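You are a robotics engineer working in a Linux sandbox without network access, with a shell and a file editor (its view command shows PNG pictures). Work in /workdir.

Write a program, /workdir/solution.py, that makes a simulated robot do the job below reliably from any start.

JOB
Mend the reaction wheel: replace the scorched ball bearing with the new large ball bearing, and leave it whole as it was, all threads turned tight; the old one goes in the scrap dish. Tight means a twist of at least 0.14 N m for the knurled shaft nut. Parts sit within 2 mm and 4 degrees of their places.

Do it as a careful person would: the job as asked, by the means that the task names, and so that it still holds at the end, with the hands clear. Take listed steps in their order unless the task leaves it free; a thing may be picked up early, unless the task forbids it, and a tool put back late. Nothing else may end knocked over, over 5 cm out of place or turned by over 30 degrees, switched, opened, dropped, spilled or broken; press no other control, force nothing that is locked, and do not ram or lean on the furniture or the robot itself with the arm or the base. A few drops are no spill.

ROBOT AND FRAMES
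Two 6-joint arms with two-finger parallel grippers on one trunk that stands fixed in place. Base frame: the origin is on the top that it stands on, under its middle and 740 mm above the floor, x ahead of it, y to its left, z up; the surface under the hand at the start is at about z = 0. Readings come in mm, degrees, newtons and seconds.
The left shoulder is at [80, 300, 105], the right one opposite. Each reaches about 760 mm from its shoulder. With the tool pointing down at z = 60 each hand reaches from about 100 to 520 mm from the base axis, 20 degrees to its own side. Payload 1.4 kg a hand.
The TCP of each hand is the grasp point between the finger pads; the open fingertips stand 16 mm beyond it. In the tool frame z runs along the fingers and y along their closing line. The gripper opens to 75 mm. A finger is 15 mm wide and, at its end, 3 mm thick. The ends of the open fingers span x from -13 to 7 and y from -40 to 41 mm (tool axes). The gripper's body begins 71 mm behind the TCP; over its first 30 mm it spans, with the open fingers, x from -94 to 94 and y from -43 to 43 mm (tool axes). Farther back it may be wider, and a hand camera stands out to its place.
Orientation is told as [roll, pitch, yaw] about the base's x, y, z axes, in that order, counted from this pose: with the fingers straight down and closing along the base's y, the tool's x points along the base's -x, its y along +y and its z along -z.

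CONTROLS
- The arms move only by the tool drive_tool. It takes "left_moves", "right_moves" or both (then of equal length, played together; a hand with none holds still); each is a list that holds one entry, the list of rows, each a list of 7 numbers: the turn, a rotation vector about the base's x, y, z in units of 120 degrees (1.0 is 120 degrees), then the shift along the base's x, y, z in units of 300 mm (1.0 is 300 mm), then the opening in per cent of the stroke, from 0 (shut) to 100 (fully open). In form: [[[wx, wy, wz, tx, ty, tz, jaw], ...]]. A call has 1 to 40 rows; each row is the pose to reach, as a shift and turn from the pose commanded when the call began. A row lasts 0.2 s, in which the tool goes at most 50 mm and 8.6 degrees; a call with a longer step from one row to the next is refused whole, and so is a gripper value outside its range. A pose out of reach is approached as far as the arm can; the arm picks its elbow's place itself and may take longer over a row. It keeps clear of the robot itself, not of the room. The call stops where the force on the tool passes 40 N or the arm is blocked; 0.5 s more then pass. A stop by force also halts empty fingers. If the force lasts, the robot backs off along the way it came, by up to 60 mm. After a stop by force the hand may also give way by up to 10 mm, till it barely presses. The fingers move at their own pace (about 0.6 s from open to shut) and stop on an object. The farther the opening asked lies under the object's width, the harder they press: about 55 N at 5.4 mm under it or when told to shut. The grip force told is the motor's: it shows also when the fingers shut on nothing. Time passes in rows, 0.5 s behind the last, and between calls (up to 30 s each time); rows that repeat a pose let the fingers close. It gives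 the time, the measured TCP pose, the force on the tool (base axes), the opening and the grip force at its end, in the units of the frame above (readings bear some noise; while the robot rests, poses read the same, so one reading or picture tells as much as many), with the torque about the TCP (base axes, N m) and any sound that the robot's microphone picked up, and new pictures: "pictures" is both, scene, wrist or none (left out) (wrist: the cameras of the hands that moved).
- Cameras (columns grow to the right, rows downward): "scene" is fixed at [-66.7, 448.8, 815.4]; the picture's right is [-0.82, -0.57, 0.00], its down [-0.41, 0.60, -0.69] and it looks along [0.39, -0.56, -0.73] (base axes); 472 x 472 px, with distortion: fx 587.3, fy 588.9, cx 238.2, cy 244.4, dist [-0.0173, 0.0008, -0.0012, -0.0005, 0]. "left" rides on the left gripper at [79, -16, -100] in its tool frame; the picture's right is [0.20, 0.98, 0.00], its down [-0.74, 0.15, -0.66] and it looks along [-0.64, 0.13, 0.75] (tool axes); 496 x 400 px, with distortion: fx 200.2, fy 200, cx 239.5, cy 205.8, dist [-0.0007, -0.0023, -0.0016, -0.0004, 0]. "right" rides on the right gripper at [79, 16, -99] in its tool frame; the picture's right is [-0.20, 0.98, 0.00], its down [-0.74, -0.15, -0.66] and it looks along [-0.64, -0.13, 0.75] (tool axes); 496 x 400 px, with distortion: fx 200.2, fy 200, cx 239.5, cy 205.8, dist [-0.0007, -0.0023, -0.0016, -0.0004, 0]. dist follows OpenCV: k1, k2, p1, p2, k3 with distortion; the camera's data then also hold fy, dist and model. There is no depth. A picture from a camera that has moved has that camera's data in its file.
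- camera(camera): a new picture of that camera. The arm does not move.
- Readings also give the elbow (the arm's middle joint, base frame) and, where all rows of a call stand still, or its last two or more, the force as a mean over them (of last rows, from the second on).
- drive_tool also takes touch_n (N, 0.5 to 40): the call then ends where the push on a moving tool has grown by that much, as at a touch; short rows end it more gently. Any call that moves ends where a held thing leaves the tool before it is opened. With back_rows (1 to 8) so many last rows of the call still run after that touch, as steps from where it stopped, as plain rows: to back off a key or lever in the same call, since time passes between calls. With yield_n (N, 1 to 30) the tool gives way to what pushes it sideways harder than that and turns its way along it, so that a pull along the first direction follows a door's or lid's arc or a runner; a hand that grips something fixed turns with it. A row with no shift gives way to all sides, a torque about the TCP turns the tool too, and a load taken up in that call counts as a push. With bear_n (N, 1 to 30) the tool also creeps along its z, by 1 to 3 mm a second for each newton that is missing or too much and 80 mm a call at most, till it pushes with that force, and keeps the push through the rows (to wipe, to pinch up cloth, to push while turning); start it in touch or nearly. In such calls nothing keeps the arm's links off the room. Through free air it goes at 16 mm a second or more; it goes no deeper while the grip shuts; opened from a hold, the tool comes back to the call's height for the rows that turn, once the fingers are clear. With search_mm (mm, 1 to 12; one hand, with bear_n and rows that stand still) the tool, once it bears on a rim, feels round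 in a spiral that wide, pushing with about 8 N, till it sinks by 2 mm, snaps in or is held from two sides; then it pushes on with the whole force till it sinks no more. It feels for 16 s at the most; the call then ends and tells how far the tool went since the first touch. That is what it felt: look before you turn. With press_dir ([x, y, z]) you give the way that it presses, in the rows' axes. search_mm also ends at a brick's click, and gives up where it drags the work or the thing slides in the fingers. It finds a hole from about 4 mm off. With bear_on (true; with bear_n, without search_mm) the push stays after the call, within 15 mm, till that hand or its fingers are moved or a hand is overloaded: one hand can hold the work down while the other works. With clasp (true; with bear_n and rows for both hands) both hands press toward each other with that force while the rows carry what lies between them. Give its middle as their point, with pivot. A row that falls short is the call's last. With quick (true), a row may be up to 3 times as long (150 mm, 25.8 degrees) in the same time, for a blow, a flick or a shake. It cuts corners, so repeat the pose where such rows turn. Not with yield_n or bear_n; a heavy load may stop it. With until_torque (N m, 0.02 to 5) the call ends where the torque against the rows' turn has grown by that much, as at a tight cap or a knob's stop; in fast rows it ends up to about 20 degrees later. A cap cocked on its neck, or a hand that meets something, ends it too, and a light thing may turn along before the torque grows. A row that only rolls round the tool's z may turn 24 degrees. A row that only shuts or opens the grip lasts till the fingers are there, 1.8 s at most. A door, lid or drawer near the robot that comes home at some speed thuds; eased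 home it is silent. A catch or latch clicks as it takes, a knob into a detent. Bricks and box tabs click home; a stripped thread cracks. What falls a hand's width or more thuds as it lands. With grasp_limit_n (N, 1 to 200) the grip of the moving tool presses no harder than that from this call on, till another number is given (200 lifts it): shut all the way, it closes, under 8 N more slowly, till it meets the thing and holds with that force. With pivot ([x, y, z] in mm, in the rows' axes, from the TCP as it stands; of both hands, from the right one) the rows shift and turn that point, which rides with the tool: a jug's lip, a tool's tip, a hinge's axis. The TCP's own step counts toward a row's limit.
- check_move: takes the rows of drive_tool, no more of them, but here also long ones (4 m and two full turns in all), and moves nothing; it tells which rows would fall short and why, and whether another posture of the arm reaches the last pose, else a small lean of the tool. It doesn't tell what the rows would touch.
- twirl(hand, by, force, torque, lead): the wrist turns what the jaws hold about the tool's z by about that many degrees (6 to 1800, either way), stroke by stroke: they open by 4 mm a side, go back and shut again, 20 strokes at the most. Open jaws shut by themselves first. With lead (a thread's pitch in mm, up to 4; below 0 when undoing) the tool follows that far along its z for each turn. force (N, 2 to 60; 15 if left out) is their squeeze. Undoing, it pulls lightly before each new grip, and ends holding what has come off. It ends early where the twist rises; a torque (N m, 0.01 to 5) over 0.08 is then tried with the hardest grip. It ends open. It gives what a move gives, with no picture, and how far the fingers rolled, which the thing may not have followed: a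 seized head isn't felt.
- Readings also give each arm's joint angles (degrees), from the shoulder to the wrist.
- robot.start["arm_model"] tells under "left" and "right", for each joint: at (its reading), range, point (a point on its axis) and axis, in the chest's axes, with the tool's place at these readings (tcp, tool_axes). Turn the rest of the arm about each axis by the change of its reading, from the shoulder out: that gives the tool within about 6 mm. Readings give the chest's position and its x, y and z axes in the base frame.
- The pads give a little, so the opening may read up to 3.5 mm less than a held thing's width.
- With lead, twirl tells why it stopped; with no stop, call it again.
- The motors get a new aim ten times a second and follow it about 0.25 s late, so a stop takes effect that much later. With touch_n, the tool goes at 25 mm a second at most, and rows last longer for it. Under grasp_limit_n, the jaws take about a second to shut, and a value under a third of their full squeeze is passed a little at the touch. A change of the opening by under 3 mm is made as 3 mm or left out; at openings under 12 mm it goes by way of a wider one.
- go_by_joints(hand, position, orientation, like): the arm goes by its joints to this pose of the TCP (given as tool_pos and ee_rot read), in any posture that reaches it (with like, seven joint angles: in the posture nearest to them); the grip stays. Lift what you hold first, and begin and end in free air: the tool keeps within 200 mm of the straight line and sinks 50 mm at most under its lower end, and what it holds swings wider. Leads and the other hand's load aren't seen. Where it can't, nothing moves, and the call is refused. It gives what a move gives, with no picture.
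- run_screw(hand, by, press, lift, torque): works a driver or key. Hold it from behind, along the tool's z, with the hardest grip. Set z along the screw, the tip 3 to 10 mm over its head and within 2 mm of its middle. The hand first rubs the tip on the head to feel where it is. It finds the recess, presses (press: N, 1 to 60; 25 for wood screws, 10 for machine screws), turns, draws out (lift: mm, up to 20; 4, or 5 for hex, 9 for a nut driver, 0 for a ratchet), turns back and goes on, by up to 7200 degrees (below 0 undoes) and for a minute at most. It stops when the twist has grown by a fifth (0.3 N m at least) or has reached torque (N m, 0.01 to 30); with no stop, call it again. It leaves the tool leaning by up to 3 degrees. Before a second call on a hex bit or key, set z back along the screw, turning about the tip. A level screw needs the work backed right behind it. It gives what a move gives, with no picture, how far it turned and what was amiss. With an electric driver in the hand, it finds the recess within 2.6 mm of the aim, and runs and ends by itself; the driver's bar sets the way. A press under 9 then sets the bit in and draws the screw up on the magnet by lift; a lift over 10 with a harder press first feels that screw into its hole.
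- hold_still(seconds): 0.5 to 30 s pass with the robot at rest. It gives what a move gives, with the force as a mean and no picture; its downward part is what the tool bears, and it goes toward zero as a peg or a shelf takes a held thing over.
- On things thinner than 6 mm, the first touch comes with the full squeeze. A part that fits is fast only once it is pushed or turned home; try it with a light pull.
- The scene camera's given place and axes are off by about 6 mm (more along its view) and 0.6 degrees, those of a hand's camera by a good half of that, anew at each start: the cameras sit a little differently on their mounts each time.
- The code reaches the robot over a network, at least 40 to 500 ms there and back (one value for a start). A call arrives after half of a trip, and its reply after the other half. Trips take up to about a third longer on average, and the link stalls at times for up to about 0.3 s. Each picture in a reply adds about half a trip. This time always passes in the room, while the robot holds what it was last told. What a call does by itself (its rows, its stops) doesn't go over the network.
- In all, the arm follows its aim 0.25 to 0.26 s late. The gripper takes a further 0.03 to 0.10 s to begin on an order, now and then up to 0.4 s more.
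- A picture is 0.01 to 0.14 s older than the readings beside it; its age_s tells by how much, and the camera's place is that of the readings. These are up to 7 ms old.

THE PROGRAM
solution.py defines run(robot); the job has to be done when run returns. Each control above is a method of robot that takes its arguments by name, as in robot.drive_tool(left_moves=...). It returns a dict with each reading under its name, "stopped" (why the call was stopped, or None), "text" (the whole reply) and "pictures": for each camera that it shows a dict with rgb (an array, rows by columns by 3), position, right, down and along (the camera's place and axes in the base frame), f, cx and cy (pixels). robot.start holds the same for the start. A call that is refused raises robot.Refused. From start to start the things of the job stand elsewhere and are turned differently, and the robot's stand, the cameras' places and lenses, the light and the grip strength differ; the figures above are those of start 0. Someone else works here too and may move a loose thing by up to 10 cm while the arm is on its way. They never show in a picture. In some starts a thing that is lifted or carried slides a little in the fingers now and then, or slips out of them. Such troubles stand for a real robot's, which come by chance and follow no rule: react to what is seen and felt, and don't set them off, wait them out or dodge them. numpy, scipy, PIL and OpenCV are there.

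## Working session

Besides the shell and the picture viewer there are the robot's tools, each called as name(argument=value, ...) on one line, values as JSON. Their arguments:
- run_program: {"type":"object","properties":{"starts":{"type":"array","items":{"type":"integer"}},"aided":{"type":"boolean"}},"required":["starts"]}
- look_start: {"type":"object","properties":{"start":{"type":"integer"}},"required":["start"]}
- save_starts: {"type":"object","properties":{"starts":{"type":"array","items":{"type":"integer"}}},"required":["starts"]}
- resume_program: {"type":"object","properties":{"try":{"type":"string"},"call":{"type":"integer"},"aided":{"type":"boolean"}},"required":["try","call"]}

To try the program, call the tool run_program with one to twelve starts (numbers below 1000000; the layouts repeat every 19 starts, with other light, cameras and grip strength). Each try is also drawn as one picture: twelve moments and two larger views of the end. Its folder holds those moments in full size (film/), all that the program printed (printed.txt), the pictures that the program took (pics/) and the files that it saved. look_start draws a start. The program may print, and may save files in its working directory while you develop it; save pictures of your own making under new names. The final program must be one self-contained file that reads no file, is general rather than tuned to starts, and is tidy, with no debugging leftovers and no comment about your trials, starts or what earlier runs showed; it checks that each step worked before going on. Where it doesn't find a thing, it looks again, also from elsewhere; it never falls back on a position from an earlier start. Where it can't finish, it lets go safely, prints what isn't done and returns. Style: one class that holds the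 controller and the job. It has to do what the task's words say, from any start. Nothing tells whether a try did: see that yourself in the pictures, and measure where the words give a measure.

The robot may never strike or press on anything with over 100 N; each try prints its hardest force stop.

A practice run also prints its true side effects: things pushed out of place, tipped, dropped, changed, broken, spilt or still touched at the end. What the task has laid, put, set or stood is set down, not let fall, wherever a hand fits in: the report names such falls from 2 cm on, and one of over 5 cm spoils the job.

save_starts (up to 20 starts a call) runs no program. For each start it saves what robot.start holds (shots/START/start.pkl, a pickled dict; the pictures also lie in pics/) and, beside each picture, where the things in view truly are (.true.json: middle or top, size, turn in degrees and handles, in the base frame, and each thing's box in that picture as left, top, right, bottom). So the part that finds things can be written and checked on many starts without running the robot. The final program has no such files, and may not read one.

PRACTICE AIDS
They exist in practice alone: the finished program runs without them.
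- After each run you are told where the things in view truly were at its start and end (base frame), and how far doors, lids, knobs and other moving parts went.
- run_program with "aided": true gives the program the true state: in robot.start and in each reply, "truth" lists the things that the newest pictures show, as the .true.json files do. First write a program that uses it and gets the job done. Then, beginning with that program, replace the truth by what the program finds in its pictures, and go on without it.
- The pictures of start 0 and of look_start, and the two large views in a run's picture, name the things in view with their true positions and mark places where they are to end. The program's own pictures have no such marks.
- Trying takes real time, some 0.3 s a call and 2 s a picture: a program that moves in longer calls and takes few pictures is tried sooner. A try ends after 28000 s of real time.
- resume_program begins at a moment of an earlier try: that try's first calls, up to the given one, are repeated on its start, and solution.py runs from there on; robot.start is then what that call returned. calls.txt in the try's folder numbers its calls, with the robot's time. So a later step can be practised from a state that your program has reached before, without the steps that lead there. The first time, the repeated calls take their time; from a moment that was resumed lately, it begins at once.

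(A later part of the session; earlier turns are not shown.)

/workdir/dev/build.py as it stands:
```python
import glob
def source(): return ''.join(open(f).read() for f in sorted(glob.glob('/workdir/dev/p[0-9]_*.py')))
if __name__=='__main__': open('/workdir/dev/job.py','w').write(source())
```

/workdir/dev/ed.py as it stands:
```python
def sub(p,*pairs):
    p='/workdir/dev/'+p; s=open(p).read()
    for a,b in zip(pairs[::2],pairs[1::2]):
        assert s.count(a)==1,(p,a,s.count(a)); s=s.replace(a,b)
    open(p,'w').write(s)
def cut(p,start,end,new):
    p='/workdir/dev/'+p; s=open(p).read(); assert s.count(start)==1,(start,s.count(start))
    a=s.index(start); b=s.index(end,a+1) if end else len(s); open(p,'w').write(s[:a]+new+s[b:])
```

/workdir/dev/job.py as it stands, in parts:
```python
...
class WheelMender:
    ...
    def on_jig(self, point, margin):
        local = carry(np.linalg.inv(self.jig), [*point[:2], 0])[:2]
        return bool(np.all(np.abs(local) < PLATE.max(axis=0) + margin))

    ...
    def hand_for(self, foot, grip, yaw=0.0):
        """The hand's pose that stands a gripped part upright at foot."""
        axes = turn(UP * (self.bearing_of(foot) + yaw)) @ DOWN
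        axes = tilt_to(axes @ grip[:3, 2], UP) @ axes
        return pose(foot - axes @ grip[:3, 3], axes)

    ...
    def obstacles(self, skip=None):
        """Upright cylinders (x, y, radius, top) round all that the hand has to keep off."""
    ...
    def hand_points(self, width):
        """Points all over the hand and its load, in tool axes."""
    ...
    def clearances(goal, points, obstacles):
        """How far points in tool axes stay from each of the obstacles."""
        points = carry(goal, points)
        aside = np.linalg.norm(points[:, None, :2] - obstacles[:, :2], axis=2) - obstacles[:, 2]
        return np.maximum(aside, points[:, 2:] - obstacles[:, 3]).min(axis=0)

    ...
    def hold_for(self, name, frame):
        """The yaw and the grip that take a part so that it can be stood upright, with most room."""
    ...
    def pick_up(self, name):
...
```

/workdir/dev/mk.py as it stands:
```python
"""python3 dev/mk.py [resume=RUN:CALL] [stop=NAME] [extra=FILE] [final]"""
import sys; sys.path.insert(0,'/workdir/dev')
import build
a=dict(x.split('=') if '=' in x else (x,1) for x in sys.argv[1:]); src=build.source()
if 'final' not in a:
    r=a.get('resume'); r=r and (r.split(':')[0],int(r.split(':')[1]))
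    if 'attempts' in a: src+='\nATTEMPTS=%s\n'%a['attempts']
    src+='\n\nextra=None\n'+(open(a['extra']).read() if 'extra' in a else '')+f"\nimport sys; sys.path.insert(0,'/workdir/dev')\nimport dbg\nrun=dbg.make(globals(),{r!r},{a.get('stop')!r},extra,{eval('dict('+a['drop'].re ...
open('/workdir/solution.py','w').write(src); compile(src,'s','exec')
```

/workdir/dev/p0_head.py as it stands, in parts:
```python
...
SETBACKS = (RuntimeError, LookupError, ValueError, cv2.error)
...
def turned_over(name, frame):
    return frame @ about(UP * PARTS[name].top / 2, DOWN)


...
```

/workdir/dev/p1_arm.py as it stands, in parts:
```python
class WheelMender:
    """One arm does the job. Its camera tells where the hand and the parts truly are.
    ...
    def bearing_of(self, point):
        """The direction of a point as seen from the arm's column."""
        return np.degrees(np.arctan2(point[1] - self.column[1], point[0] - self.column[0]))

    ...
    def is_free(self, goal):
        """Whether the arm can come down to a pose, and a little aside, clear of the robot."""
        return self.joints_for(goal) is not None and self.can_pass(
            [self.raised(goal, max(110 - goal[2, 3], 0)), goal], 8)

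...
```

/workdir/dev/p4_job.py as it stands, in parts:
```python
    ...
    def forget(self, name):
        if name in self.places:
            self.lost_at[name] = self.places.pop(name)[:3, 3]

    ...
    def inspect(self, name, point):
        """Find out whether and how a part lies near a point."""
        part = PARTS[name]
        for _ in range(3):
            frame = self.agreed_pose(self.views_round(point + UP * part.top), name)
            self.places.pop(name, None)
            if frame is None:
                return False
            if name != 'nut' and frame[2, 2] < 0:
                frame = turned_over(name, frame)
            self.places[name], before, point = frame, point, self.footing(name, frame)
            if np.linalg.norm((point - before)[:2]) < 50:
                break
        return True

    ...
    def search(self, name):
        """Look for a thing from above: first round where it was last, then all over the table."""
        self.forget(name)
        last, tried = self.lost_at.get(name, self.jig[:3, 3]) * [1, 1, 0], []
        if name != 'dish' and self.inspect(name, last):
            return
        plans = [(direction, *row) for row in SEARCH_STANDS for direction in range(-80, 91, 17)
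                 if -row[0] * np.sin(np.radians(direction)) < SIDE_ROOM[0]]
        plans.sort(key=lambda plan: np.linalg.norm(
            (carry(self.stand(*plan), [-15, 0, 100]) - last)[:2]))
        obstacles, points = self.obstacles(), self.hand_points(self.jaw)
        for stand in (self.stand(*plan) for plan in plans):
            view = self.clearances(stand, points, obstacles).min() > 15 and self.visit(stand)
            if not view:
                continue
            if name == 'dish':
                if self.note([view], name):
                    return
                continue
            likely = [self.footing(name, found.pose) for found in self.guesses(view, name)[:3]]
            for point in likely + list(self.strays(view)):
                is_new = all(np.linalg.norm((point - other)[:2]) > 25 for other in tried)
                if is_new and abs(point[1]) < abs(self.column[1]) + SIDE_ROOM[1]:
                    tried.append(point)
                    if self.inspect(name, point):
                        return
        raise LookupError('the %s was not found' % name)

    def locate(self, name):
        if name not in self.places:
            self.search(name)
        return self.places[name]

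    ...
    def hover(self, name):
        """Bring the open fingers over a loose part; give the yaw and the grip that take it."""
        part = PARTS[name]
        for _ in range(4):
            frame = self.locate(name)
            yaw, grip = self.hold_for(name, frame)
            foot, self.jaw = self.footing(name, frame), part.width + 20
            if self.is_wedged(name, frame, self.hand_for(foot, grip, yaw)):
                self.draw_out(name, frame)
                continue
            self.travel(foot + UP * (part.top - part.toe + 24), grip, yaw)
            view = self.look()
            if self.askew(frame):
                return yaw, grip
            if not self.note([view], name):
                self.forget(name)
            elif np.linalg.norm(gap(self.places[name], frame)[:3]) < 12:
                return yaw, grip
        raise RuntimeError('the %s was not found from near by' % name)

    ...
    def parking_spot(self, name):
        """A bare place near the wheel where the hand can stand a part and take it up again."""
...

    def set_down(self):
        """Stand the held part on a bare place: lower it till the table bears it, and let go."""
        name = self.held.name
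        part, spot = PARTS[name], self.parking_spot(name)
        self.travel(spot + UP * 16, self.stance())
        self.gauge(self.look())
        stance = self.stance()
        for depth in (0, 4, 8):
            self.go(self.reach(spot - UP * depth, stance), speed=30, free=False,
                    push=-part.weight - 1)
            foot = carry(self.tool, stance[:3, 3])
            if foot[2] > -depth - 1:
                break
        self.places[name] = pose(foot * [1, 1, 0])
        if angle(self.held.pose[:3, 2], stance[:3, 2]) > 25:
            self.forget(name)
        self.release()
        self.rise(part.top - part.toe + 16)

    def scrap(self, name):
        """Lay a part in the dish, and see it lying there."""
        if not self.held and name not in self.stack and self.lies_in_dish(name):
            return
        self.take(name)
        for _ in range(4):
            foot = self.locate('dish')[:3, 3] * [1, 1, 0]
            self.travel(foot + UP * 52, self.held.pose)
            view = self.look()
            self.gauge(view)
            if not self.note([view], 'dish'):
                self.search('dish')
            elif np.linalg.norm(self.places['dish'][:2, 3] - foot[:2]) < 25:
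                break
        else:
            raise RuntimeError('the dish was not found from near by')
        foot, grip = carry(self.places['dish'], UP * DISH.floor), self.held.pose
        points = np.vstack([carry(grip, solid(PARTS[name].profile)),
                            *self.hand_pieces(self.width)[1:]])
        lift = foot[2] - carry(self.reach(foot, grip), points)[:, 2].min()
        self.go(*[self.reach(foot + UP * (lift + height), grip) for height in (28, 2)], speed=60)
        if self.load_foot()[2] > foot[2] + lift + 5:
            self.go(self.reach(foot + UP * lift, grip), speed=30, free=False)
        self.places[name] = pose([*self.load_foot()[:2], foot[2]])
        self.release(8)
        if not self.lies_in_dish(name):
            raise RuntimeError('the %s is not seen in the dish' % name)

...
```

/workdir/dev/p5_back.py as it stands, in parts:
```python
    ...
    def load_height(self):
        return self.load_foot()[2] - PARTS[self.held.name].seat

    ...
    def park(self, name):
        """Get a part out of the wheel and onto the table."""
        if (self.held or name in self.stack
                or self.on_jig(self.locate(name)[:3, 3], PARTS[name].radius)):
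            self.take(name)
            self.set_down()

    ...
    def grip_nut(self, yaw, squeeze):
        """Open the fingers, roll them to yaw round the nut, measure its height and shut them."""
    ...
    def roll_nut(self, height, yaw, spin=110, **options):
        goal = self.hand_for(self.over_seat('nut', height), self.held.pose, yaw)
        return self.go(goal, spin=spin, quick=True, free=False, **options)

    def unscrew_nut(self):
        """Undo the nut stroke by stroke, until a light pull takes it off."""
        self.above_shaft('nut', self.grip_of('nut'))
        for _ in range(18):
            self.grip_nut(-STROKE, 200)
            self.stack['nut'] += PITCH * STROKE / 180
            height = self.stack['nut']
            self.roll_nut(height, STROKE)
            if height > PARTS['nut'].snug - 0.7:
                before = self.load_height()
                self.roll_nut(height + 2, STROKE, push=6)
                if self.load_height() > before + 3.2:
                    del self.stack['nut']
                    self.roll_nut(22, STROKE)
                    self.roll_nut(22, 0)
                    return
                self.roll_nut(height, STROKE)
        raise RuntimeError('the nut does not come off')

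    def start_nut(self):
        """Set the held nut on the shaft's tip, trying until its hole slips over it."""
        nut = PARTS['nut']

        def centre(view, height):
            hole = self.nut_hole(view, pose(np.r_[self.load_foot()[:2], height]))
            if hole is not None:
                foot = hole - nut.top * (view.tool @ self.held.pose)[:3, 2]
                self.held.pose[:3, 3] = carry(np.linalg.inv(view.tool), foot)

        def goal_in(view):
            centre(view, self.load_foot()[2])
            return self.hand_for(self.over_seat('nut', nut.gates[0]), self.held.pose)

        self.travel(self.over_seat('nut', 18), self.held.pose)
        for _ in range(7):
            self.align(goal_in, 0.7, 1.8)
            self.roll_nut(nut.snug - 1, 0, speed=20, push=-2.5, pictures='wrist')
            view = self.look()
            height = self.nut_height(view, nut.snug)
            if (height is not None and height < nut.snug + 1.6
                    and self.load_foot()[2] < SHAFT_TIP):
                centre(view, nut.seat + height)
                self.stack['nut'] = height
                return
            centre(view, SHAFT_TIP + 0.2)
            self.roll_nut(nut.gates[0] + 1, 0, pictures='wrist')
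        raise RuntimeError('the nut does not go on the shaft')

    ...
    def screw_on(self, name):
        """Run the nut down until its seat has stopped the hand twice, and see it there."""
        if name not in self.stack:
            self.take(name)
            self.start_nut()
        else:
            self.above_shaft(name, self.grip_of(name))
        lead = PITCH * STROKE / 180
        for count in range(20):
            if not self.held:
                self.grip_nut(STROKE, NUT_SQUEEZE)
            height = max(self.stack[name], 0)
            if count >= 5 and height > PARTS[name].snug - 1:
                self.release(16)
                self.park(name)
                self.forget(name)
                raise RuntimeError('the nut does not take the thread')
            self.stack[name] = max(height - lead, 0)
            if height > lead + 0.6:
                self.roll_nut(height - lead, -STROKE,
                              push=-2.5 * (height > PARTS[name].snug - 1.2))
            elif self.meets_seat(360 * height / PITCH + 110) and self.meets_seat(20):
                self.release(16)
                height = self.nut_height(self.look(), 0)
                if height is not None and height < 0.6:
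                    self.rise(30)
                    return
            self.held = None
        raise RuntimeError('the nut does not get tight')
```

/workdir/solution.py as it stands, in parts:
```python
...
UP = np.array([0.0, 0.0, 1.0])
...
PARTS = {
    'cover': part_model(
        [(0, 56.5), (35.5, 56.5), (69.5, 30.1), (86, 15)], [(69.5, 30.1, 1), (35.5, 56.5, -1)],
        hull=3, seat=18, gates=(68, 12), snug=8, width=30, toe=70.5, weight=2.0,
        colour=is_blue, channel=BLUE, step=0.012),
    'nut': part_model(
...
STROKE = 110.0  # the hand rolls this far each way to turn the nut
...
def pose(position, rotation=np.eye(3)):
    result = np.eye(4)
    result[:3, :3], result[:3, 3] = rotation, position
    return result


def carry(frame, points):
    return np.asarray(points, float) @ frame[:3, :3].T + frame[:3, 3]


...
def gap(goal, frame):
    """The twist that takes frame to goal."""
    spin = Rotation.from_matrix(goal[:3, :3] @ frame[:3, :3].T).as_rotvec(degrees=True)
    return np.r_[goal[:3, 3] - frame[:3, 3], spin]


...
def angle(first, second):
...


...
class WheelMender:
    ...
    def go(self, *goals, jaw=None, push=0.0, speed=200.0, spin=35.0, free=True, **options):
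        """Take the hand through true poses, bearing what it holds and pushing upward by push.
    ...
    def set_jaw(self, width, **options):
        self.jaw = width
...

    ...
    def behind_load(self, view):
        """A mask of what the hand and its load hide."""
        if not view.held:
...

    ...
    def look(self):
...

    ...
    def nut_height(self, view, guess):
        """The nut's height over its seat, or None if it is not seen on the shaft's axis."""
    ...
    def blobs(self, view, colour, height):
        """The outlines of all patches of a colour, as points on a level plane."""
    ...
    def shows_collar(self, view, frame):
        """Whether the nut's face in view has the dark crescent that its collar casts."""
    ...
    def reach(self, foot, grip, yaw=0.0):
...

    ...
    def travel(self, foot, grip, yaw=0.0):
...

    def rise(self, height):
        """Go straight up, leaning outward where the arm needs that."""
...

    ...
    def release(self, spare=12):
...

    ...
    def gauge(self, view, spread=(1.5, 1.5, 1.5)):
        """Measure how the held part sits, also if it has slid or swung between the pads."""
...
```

```bash
cd /workdir/runs; python3 - <<'E'
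import glob,re,numpy as np,collections
for f in sorted(glob.glob('0[1-5]*/log.txt')):
    L=open(f).read().split('\n')
    last={}; stage=''
    ev=[]
    for l in L:
        if l.startswith('== '): prev,stage=stage,l[3:].split(':')[0]
        if 'TRUTH' in l:
            for part in l.split('TRUTH')[1].split('|'):
                m=re.match(r'\s*(.*?) \[(.*?)\] z(-?\d+)',part)
                if not m: continue
                n=m[1]; p=np.array([float(x) for x in m[2].split()]); z=float(m[3])
                if n in('large bal','scrap dis') and n in last and abs(z)<2 and abs(last[n][1])<2 and np.linalg.norm(p-last[n][0])>8 and 'recover' not in stage+prev: ev.append((n,prev,int(np.linalg.norm(p-last[n][0]))))
                last[n]=(p,z)
    if ev: print(f,ev)
E
grep -n -B14 -A12 "^ 80 t" 031_start27/log.txt | cut -c1-220
```

```text
055_start135/log.txt [('large bal', 'find the things', 57)]
059_start1/log.txt [('large bal', 'surveyed', 26)]
059_start11/log.txt [('large bal', 'surveyed', 69)]
059_start12/log.txt [('large bal', 'surveyed', 65), ('large bal', 'shoved', 132), ('large bal', 'shoved', 74)]
059_start13/log.txt [('large bal', 'surveyed', 80), ('large bal', 'shoved', 145), ('large bal', 'shoved', 86)]
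059_start14/log.txt [('large bal', 'surveyed', 85), ('large bal', 'shoved', 88)]
059_start4/log.txt [('large bal', 'surveyed', 88), ('large bal', 'shoved', 127)]
059_start5/log.txt [('large bal', 'surveyed', 86), ('large bal', 'shoved', 20), ('large bal', 'shoved', 76), ('large bal', 'shoved', 76)]
059_start6/log.txt [('large bal', 'surveyed', 77), ('large bal', 'shoved', 107), ('large bal', 'shoved', 36), ('large bal', 'shoved', 89)]
132-     reg True [-0.35 -0.31 1.09 -0.07 0.08 0.02]
133- 69 t166 go [-0.7 0.7 57.0] miss [-0.5 -0.0 -0.1 -0.2 -0.2 0.1] F [2.3 -1.3 1.6] Tz -0.03 w 58.9 
134-     reg True [-0.45 0.31 0.02 0.01 0.19 -0.00]
135- 70 jaw 0 -> 41.2 54.7 moved [-0.8 0.7 -0.9 0.1 0.2 -0.1]
136- 71 t169 go [-1.4 1.7 70.3] miss [0.9 -1.0 12.5 -0.1 -0.1 0.1] F [-3.3 4.1 -17.1] Tz -0.05 w 41.2 {'push': 0.0}
137- 72 t170 go [-1.4 1.7 61.7] miss [0.9 -1.0 3.9 -0.1 -0.1 0.1] F [-1.3 0.3 -17.6] Tz -0.04 w 41.2 {'push': 6.7}
138- 73 t171 go [-1.4 1.7 61.8] miss [0.6 -1.0 1.1 -0.2 -0.2 0.1] F [-1.5 0.6 -19.2] Tz -0.01 w 41.2 {'push': 13.4}
139- 74 t172 go [-1.4 1.7 64.7] miss [1.1 -2.4 -39.8 2.4 2.5 0.1] F [-0.4 0.9 -4.2] Tz 0.01 w 41.2 {'push': 20.1}
140- 75 t174 go [-1.4 1.7 112.3] miss [0.0 -0.6 -0.9 0.2 0.3 0.0] F [-2.0 1.3 -5.2] Tz -0.02 w 41.2 
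141- 77 t180 go [12.8 345.6 45.3] miss [0.6 0.3 -0.5 -0.0 0.1 -0.0] F [-0.5 -1.3 -2.5] Tz -0.02 w 41.2 
142-     reg False 
143-     fit flywheel 56 0.59 at [13.34 345.61 18.01] tilt [0.6 0.6] moved [-0.6 -0.4 1.7 -0.6 0.6] sd [0.08 0.08 0.12 0.19 0.18]
144-     fit flywheel 41 0.42 at [12.68 345.00 16.72] tilt [-3.3 -3.0] moved [-0.4 -0.5 1.1 0.2 2.1] sd [0.09 0.10 0.18 0.32 0.29]
145-## drop flywheel at [13 345 14] call 78
146: 80 t184 go [13.1 345.7 27.5] miss [2.2 0.8 -13.4 0.4 -0.7 -0.0] F [0.5 -0.4 2.4] Tz -0.02 w 41.5 {'push': -4.7}
147- 81 jaw 55 -> 55.4 0.0 moved [-0.4 0.1 -0.4 0.0 0.1 0.0]
148- 82 t187 go [10.6 345.0 79.5] miss [-0.7 -0.4 0.6 -0.0 0.1 -0.0] F [0.1 -0.1 -1.2] Tz 0.01 w 55.4 
149-== scrap the old bearing: checkpoint 82 t=187 bias [0.10 0.04 -0.01 -0.18 0.08 0.00] lag [0.35 0.56 0.59 0.31 0.37 0.45] err [-0.1 0.2 -0.3 0.6 -2.1 1.4] jig [268.1 73.6 -0.3] {'dish': '[53 -290]', 'new bearing': '[9
150-   TRUTH large bal [91 -146] z0 tilt0 | wheel cov [40 171] z0 tilt0 | scrap dis [50 -290] z0 tilt0 | flywheel [8 342] z0 tilt0 | small bal [8 342] z27 tilt0 | knurled s [-13 -128] z0 tilt0
151- 83 t192 go [-0.7 0.7 101.0] miss [0.2 0.1 1.9 -0.1 -0.1 0.0] F [-0.3 0.8 0.3] Tz 0.05 w 48.4 
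152-     reg True [0.25 -0.31 0.12 -0.10 -0.03 0.02]
153- 84 t195 go [-0.7 0.7 43.0] miss [0.2 0.2 -0.8 0.1 0.1 0.2] F [0.6 0.5 1.3] Tz 0.02 w 48.4 
154-     reg True [0.18 0.76 -0.11 -0.01 -0.05 -0.01]
155- 85 jaw 0 -> 30.7 54.0 moved [-0.6 -0.2 -1.0 0.1 0.1 -0.1]
156- 86 t197 go [-1.3 1.1 56.6] miss [0.8 -0.9 12.6 -0.2 -0.1 0.3] F [-2.4 2.4 -12.6] Tz -0.04 w 30.7 {'push': 0.0}
157- 87 t199 go [-1.3 1.1 48.1] miss [0.7 -1.0 3.8 -0.2 -0.1 0.3] F [-1.9 1.7 -12.9] Tz -0.05 w 30.7 {'push': 6.7}
158- 88 t200 go [-1.3 1.1 48.2] miss [0.6 -0.9 0.2 -0.3 -0.2 0.3] F [-0.6 0.4 -15.0] Tz -0.03 w 30.7 {'push': 13.4}
```

```bash
cd /workdir/runs; grep -v "drive_tool$\|check_move$" 063_start415/calls.txt 063_start416/calls.txt | head; grep -h "!!" 0[45]*/log.txt | grep -i "force" | cut -c1-140 | sed 's/[0-9.]\+/N/g' | sort | uniq -c | sort -rn | head; python3 - <<'E'
import glob,re,numpy as np
v=[]
for f in sorted(glob.glob('0[3-6]*/log.txt')):
    for l in open(f):
        m=re.match(r'\s+nut height (\S+) guess 7.00',l)
        if m and m[1]!='None': v.append((float(m[1]),f))
z=np.array([a for a,_ in v]); print(len(z),np.percentile(z,[0,1,5,50,95,99,100]).round(1)); print(sorted(v)[:6])
E
cat /workdir/dev/ed.py; cat /workdir/dev/off.py; cat /workdir/dev/x_shove.py
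```

```text
063_start415/calls.txt:141 305.7 s hold_still
063_start415/calls.txt:194 460.7 s hold_still
063_start415/calls.txt:196 464.1 s hold_still
063_start415/calls.txt:198 465.9 s camera
063_start416/calls.txt:139 273.6 s hold_still
063_start416/calls.txt:187 408.0 s hold_still
063_start416/calls.txt:189 410.9 s hold_still
063_start416/calls.txt:191 412.3 s camera
      1    !! N stopped in row N (right hand): the force on the tool passed its limit at N N (the readings are from after the stop); the commanded
      1    !! N stopped in row N (left hand): the force on the tool passed its limit at N N (the readings are from after the stop); the commanded
79 [ 7.2  7.2  7.3  7.6 15.4 16.5 16.8]
[(7.2, '055_start146/log.txt'), (7.24, '050_start114/log.txt'), (7.27, '053_start128/log.txt'), (7.28, '055_start149/log.txt'), (7.28, '056_start147/log.txt'), (7.29, '053_start127/log.txt')]
def sub(p,*pairs):
    p='/workdir/dev/'+p; s=open(p).read()
    for a,b in zip(pairs[::2],pairs[1::2]):
        assert s.count(a)==1,(p,a,s.count(a)); s=s.replace(a,b)
    open(p,'w').write(s)
def cut(p,start,end,new):
    p='/workdir/dev/'+p; s=open(p).read(); assert s.count(start)==1,(start,s.count(start))
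    a=s.index(start); b=s.index(end,a+1) if end else len(s); open(p,'w').write(s[:a]+new+s[b:])
import sys,pickle,types,copy; sys.path.insert(0,'/workdir/dev')
import build; open('/workdir/dev/job.py','w').write(build.source())
from job import *
np.set_printoptions(precision=2,suppress=True,linewidth=200)
def mender(s=0):
    st=pickle.load(open(f'/workdir/shots/{s}/start.pkl','rb'))
    return WheelMender(types.SimpleNamespace(start=st,Refused=ValueError))
def feed(m,o):
    m.now.update(o); m.now['pictures']=dict(o['pictures']); m.read_joints(); return m.snap()
def draw(m,v,items,scale=2,crop=None,blind=True):
    im=(np.clip(v.image*.6,0,1)**(1/2.2)*255).astype(np.uint8)
    if blind: im[(v.blind>0)&(cv2.erode(v.blind,np.ones((3,3)))==0)]=(0,200,200)
    im=cv2.resize(im,None,fx=scale,fy=scale,interpolation=cv2.INTER_CUBIC)
    for T,o in items:
        P,u,n=m.trace(v,T,o if callable(o) else (lambda e:m.part_outline(o,e)))
        for a,b in zip(u,n):
            a=(a+.5)*scale-.5; cv2.line(im,tuple(a.round().astype(int).tolist()),tuple((a+4*b).round().astype(int).tolist()),(0,255,0),1); cv2.circle(im,tuple(a.round().astype(int).tolist()),1,(255,0,0),-1)
    if crop is not None:
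        c,h=crop; c=((m.project(v,c)+.5)*scale).astype(int); im=np.pad(im,((h,h),(h,h),(0,0)))[max(c[1],0):max(c[1],0)+2*h,max(c[0],0):max(c[0],0)+2*h]
    return im[::-1,::-1]
def sheet(ims,cols,out='/tmp/a.png'):
    h=max(i.shape[0] for i in ims); w=max(i.shape[1] for i in ims); W=np.zeros((h*((len(ims)+cols-1)//cols),w*cols,3),np.uint8)
    for k,i in enumerate(ims): W[h*(k//cols):h*(k//cols)+i.shape[0],w*(k%cols):w*(k%cols)+i.shape[1]]=i
    cv2.imwrite(out,W[...,::-1])
TARGET=[None]
_hold_for=WheelMender.hold_for; _set_down=WheelMender.set_down
def _hold2(s,name,frame):
    if TARGET[0] is None or (TARGET[1]=='back'): return _hold_for(s,name,frame)
    s.put_yaw,grip=_hold_for(s,name,pose(TARGET[0]))
    ob=s.obstacles(name); pts=s.hand_points(52); foot=s.footing(name,frame)
    for yaw in sorted(range(-105,106,15),key=lambda y:abs(y)/10-min(20,s.clearances(s.hand_for(foot,grip,y),pts,ob).min())):
        if s.is_free(s.hand_for(foot,grip,yaw)): return yaw,grip
    raise LookupError('no pick')
def _down2(s):
    if TARGET[0] is None: return _set_down(s)
    name=s.held.name; p=TARGET[0]; st=s.stance() if TARGET[1]=='back' else s.held.pose
    yaw=_hold_for(s,name,pose(p))[0] if TARGET[1]=='back' else s.put_yaw
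    s.travel(p+UP*16,st,yaw); s.look()
    s.go(s.reach(p,st,yaw),speed=30,free=False,push=-1.4)
    s.places[name]=pose(p); s.release(); s.rise(25); TARGET[2]=True
WheelMender.hold_for=_hold2; WheelMender.set_down=_down2
def extra(m):
    name='new bearing'; m.survey(); m.stage=0; m.check('surveyed')
    rng=np.random.default_rng(int(m.robot.start['pictures']['scene']['rgb'].sum()%9973) if 'scene' in m.robot.start['pictures'] else int(m.jig[0,3]*1000))
    home=m.places[name][:3,3]*[1,1,0]; done=0
    for k in range(8):
        for _ in range(2000):
            a=rng.uniform(0,6.283); p=home+rng.uniform(55,100)*np.array([np.cos(a),np.sin(a),0])
            if 72<np.linalg.norm(p)<135 and p[0]<max(45,home[0]-70) and not m.on_jig(p,20) and np.linalg.norm(p[:2]-m.column)>100: break
        else: print('## no target'); return
        TARGET[:]=[p,'there',False]; n=m.n
        try:
            if p[1]>-50: m.pick_up(name); m.set_down()
            else: m.ask_other_hand(name)
        except SETBACKS as e: print('## shove failed',p.round(),e)
        ok=TARGET[2]; TARGET[:]=[None,0,0]
        try:
            if m.held: m.withdraw()
            m.go(*m.route(m.stand(55,*HIGH_STAND))); m.set_jaw(75)
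        except SETBACKS as e: print('## withdraw failed',e)
        if not ok: continue
        m.lost_at.pop(name,None); m.places[name]=pose(home); m.check('shoved'); n=m.n; t=m.now['clock']
        try: m.persist(m.take,name); print('## FETCHED from',p.round(),'calls %d-%d'%(n,m.n),'%.0f s'%(m.now['clock']-t))
        except SETBACKS as e: print('## FAILED from',p.round(),e,n,m.n); return
        TARGET[:]=[home,'back',False]
        try: m.set_down()
        except SETBACKS as e: print('## back failed',e); TARGET[0]=None; m.set_down(); home=m.places[name][:3,3]
        TARGET[:]=[None,0,0]; done+=1
        if done==3: return
extra.only=1
```

```bash
cd /workdir/dev; mkdir -p bak12; cp p*.py bak12/; cp ../solution.py final_063.py; python3 - <<'E'
from ed import *
cut('p4_job.py','    def set_down(self):','    def scrap(self, name):','''    def is_bare(self, view, spot):
        """Whether the new bearing, which someone may have moved, leaves room for the held part."""
        view.blind, least = self.behind_load(view), PARTS[self.held.name].radius + 22
        return not any(cv2.minEnclosingCircle(points)[1] > 6
                       and np.linalg.norm(points - spot[:2], axis=1).min() < least
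                       for points in self.blobs(view, PARTS['new bearing'].colour, 10))

    def lower(self, spot):
        """Lower the held part till it is borne; tell whether that is at the table's height."""
        stance = self.stance()
        for depth in (0, 4, 8):
            self.go(self.reach(spot - UP * depth, stance), speed=30, free=False,
                    push=-PARTS[self.held.name].weight - 1)
            height = carry(self.tool, stance[:3, 3])[2]
            if height > -depth - 1:
                break
        return height < 7.5

    def set_down(self):
        """Stand the held part on a bare place, and let go."""
        name, part = self.held.name, PARTS[self.held.name]
        for is_last in (False, False, True):
            spot = self.parking_spot(name)
            self.travel(spot + UP * 16, self.stance())
            view = self.look()
            self.gauge(view)
            if (is_last or self.is_bare(view, spot)) and self.lower(spot) or is_last:
                break
            apart = np.linalg.norm(self.grid - spot, axis=1) - part.radius - 50
            self.room = np.clip(apart, 0, self.room)
        stance = self.stance()
        self.places[name] = pose(carry(self.tool, stance[:3, 3]) * [1, 1, 0])
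        if angle(self.held.pose[:3, 2], stance[:3, 2]) > 25:
            self.forget(name)
        self.release()
        self.rise(part.top - part.toe + 16)

''')
sub('p4_job.py','''        part = PARTS[name]
        for _ in range(4):
            frame = self.locate(name)
''','''        part, check_side = PARTS[name], name == 'nut' and name in self.places
        for _ in range(5):
            frame = self.locate(name)
''','''                self.forget(name)
            elif np.linalg.norm(gap(self.places[name], frame)[:3]) < 12:
''','''                self.forget(name)
            elif check_side and self.shows_collar(view, self.places[name]) != (frame[2, 2] < 0):
                self.forget(name)
                check_side = False
            elif np.linalg.norm(gap(self.places[name], frame)[:3]) < 12:
''')
sub('p5_back.py','''            view = self.look()
            height = self.nut_height(view, nut.snug)
''','''            view = self.look()
            if self.load_height() < nut.snug - 3:
                self.roll_nut(22, 0)
                self.reject_nut()
            height = self.nut_height(view, nut.snug)
''','''                self.release(16)
                self.park(name)
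                self.forget(name)
                raise RuntimeError('the nut does not take the thread')
''','''                break
''','''        raise RuntimeError('the nut does not get tight')
''','''        self.held = None
        self.set_jaw(44)
        self.reject_nut()
''','''    def start_nut(self):
''','''    def reject_nut(self):
        """Put a nut that may be upside down on the table, where it will be looked at anew."""
        self.park('nut')
        self.forget('nut')
        raise RuntimeError('the nut does not take the thread')

    def start_nut(self):
''','''        for _ in range(18):
            self.grip_nut(-STROKE, 200)
''','''        for count in range(18):
            self.grip_nut(-STROKE, 200)
''','''            if height > PARTS['nut'].snug - 0.7:
                before''','''            if height > PARTS['nut'].snug - 0.7 or count > 12:
                before''')
E
grep -n "def unscrew_nut" -A22 p5_back.py; cat ex_flip.py ex_nut.py | head -60; cat env.py
```

```text
158:    def unscrew_nut(self):
159-        """Undo the nut stroke by stroke, until a light pull takes it off."""
160-        self.above_shaft('nut', self.grip_of('nut'))
161-        for count in range(18):
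162-            self.grip_nut(-STROKE, 200)
163-            self.stack['nut'] += PITCH * STROKE / 180
164-            height = self.stack['nut']
165-            self.roll_nut(height, STROKE)
166-            if height > PARTS['nut'].snug - 0.7 or count > 12:
167-                before = self.load_height()
168-                self.roll_nut(height + 2, STROKE, push=6)
169-                if self.load_height() > before + 3.2:
170-                    del self.stack['nut']
171-                    self.roll_nut(22, STROKE)
172-                    self.roll_nut(22, 0)
173-                    return
174-                self.roll_nut(height, STROKE)
175-        raise RuntimeError('the nut does not come off')
176-
177-    def reject_nut(self):
178-        """Put a nut that may be upside down on the table, where it will be looked at anew."""
179-        self.park('nut')
180-        self.forget('nut')
EX={'take the nut off':[('nut',1)]}; MAXD=4
ATTEMPTS=4
def _exercise(s,name):
    s.take(name)
    s.travel(s.over_seat(name,s.clear_height(name)),s.held.pose)
    s.rise(2)
    s.set_down()
_steps=WheelMender.steps
def _more(s):
    out=[]
    for text,fn in _steps(s):
        out.append((text,fn))
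        for name,count in EX.get(text,[]):
            def again(name=name):
                if s.dropped<MAXD: s.persist(partial(_exercise,s),name)
            out+=[('exercise '+name,again)]*count
    return out
WheelMender.steps=_more
_ex=_exercise
def _exercise(s,name):
    if not getattr(s,'flipped',0):
        s.flipped=1; W=type(s)
        s.hold_for=lambda n,T: W.hold_for(s,n,turned_over(n,T))
        try:
            for _ in range(2):
                s.pick_up('nut'); s.held.pose=turned_over('nut',s.held.pose); s.gauge=lambda *a:None; s.set_down(); del s.gauge; s.forget('nut')
        finally: del s.hold_for
        print('## sabotaged')
    _ex(s,name)
EX={'take the nut off':[('nut',4)]}; MAXD=4
ATTEMPTS=4
def _exercise(s,name):
    s.take(name)
    s.travel(s.over_seat(name,s.clear_height(name)),s.held.pose)
    s.rise(2)
    s.set_down()
_steps=WheelMender.steps
def _more(s):
    out=[]
    for text,fn in _steps(s):
        out.append((text,fn))
        for name,count in EX.get(text,[]):
            def again(name=name):
                if s.dropped<MAXD: s.persist(partial(_exercise,s),name)
            out+=[('exercise '+name,again)]*count
    return out
WheelMender.steps=_more
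import sys,glob,re; sys.path.insert(0,'/workdir/dev')
from off import *
def ck(run,n=None):
    fs=sorted(glob.glob(f'/workdir/runs/{run}/ck_*.pkl'),key=lambda f:int(re.search(r'ck_(\d+)',f).group(1)))
    f=fs[-1] if n is None else f'/workdir/runs/{run}/ck_{n}.pkl'
    m=WheelMender.__new__(WheelMender); m.__dict__.update(pickle.load(open(f,'rb'))); return m
if __name__=='__main__':
    m=ck('031_start29')
    for yaw in (0,45,90):
        for lean in (-35,-20,0,12,25,35,45,55):
            ok=[d for d in range(60,760,10) if m.joints_for(m.hand_for(m.around(-40,d,0),m.grip_of('new bearing',lean),yaw)) is not None]
            ok2=[d for d in range(60,760,10) if m.joints_for(m.hand_for(m.around(-40,d,45),m.grip_of('new bearing',lean),yaw)) is not None]
            print('yaw',yaw,'lean',lean,ok[:1],ok[-1:],'raised',ok2[:1],ok2[-1:])
    for run,rel in (('031_start29',(154,-151)),('031_start27',(-149,-307)),('031_start37',(-144,16))):
        m=ck(run); p=m.jig[:3,3]+[*rel,10]; ob=m.obstacles(); pts=m.hand_points(75)
        print(run,'dist',np.linalg.norm(p[:2]-m.column).round())
        for yaw in (-60,0,60):
            for h in (35,95):
                for lean in (38,12,-15):
                    g=m.hand_for(p+UP*h,pose(UP*16,leaning(lean)),yaw); c=m.clearances(g,pts,ob)
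                    print('  ',yaw,h,lean,'clear',c.min().round(),ob[c.argmin()].round(),'joints',m.joints_for(g) is not None)
```

```bash
cd /workdir/dev; cat > x_side.py <<'E'
_steps=WheelMender.steps; _spot=WheelMender.parking_spot; _bare=WheelMender.is_bare; _lower=WheelMender.lower; _collar=WheelMender.shows_collar
ST={}
def _mode(s):
    if 'rng' not in ST:
        ST['rng']=np.random.default_rng(int(s.robot.start['pictures']['scene']['rgb'].sum()%9973)); ST['blind']=bool(ST['rng'].integers(2)); ST['done']=set(); print('## blind',ST['blind'])
    return ST['rng']
def _spot2(s,name):
    rng=_mode(s)
    if name not in ST['done'] and name in('nut','flywheel','cover') and 'new bearing' in s.places:
        ST['done'].add(name); b=s.places['new bearing'][:3,3]*[1,1,0]; R=PARTS[name].radius
        ob=s.obstacles('new bearing'); pts=s.hand_points(PARTS[name].width+14)
        for _ in range(60):
            a=rng.uniform(0,6.283); d=rng.uniform(max(R-20,5),R+13); p=b+d*np.array([np.cos(a),np.sin(a),0])
            g=s.hand_for(p,s.stance())
            if not s.on_jig(p,R+8) and s.clearances(g,pts,ob).min()>8 and s.is_free(g):
                print('## forced spot',name,'%.0f off, direction %.0f'%(d,(np.degrees(a)-s.bearing_of(p))%360)); return p
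    return _spot(s,name)
def _bare2(s,view,spot):
    r=_bare(s,view,spot)
    if not r: print('## not bare',s.held.name,s.n)
    return r or ST['blind']
def _lower2(s,spot):
    r=_lower(s,spot); print('## lower',s.held.name,r,'%.1f'%carry(s.tool,s.stance()[:3,3])[2],s.n); return r
def _collar2(s,view,frame):
    r=_collar(s,view,frame)
    if sys._getframe(1).f_code.co_name=='hover':
        print('## collar',r,s.n)
        if ST['blind']: return frame[2,2]<0
    return r
def _sab(s):
    W=type(s)
    s.hold_for=lambda n,T: W.hold_for(s,n,turned_over(n,T))
    try:
        for _ in range(2):
            s.pick_up('nut'); s.held.pose=turned_over('nut',s.held.pose); s.gauge=lambda *a:None; s.set_down(); del s.gauge; s.forget('nut')
    except SETBACKS as e: print('## sabotage failed',e); return
    finally: del s.hold_for; s.__dict__.pop('gauge',0)
    T=s.locate('nut'); print('## sabotaged',T[2,2].round(2),s.n)
    if T[2,2]<-0.9: s.places['nut']=pose(T[:3,3]*[1,1,0])
def _more(s):
    out=[]
    for text,fn in _steps(s):
        if text=='fit the small bearing': out.append(('sabotage',partial(_sab,s)))
        out.append((text,fn))
    return out
WheelMender.steps=_more; WheelMender.parking_spot=_spot2; WheelMender.is_bare=_bare2; WheelMender.lower=_lower2; WheelMender.shows_collar=_collar2
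E
cd ..; python3 dev/mk.py extra=dev/x_side.py
```

```text
(no output)
```

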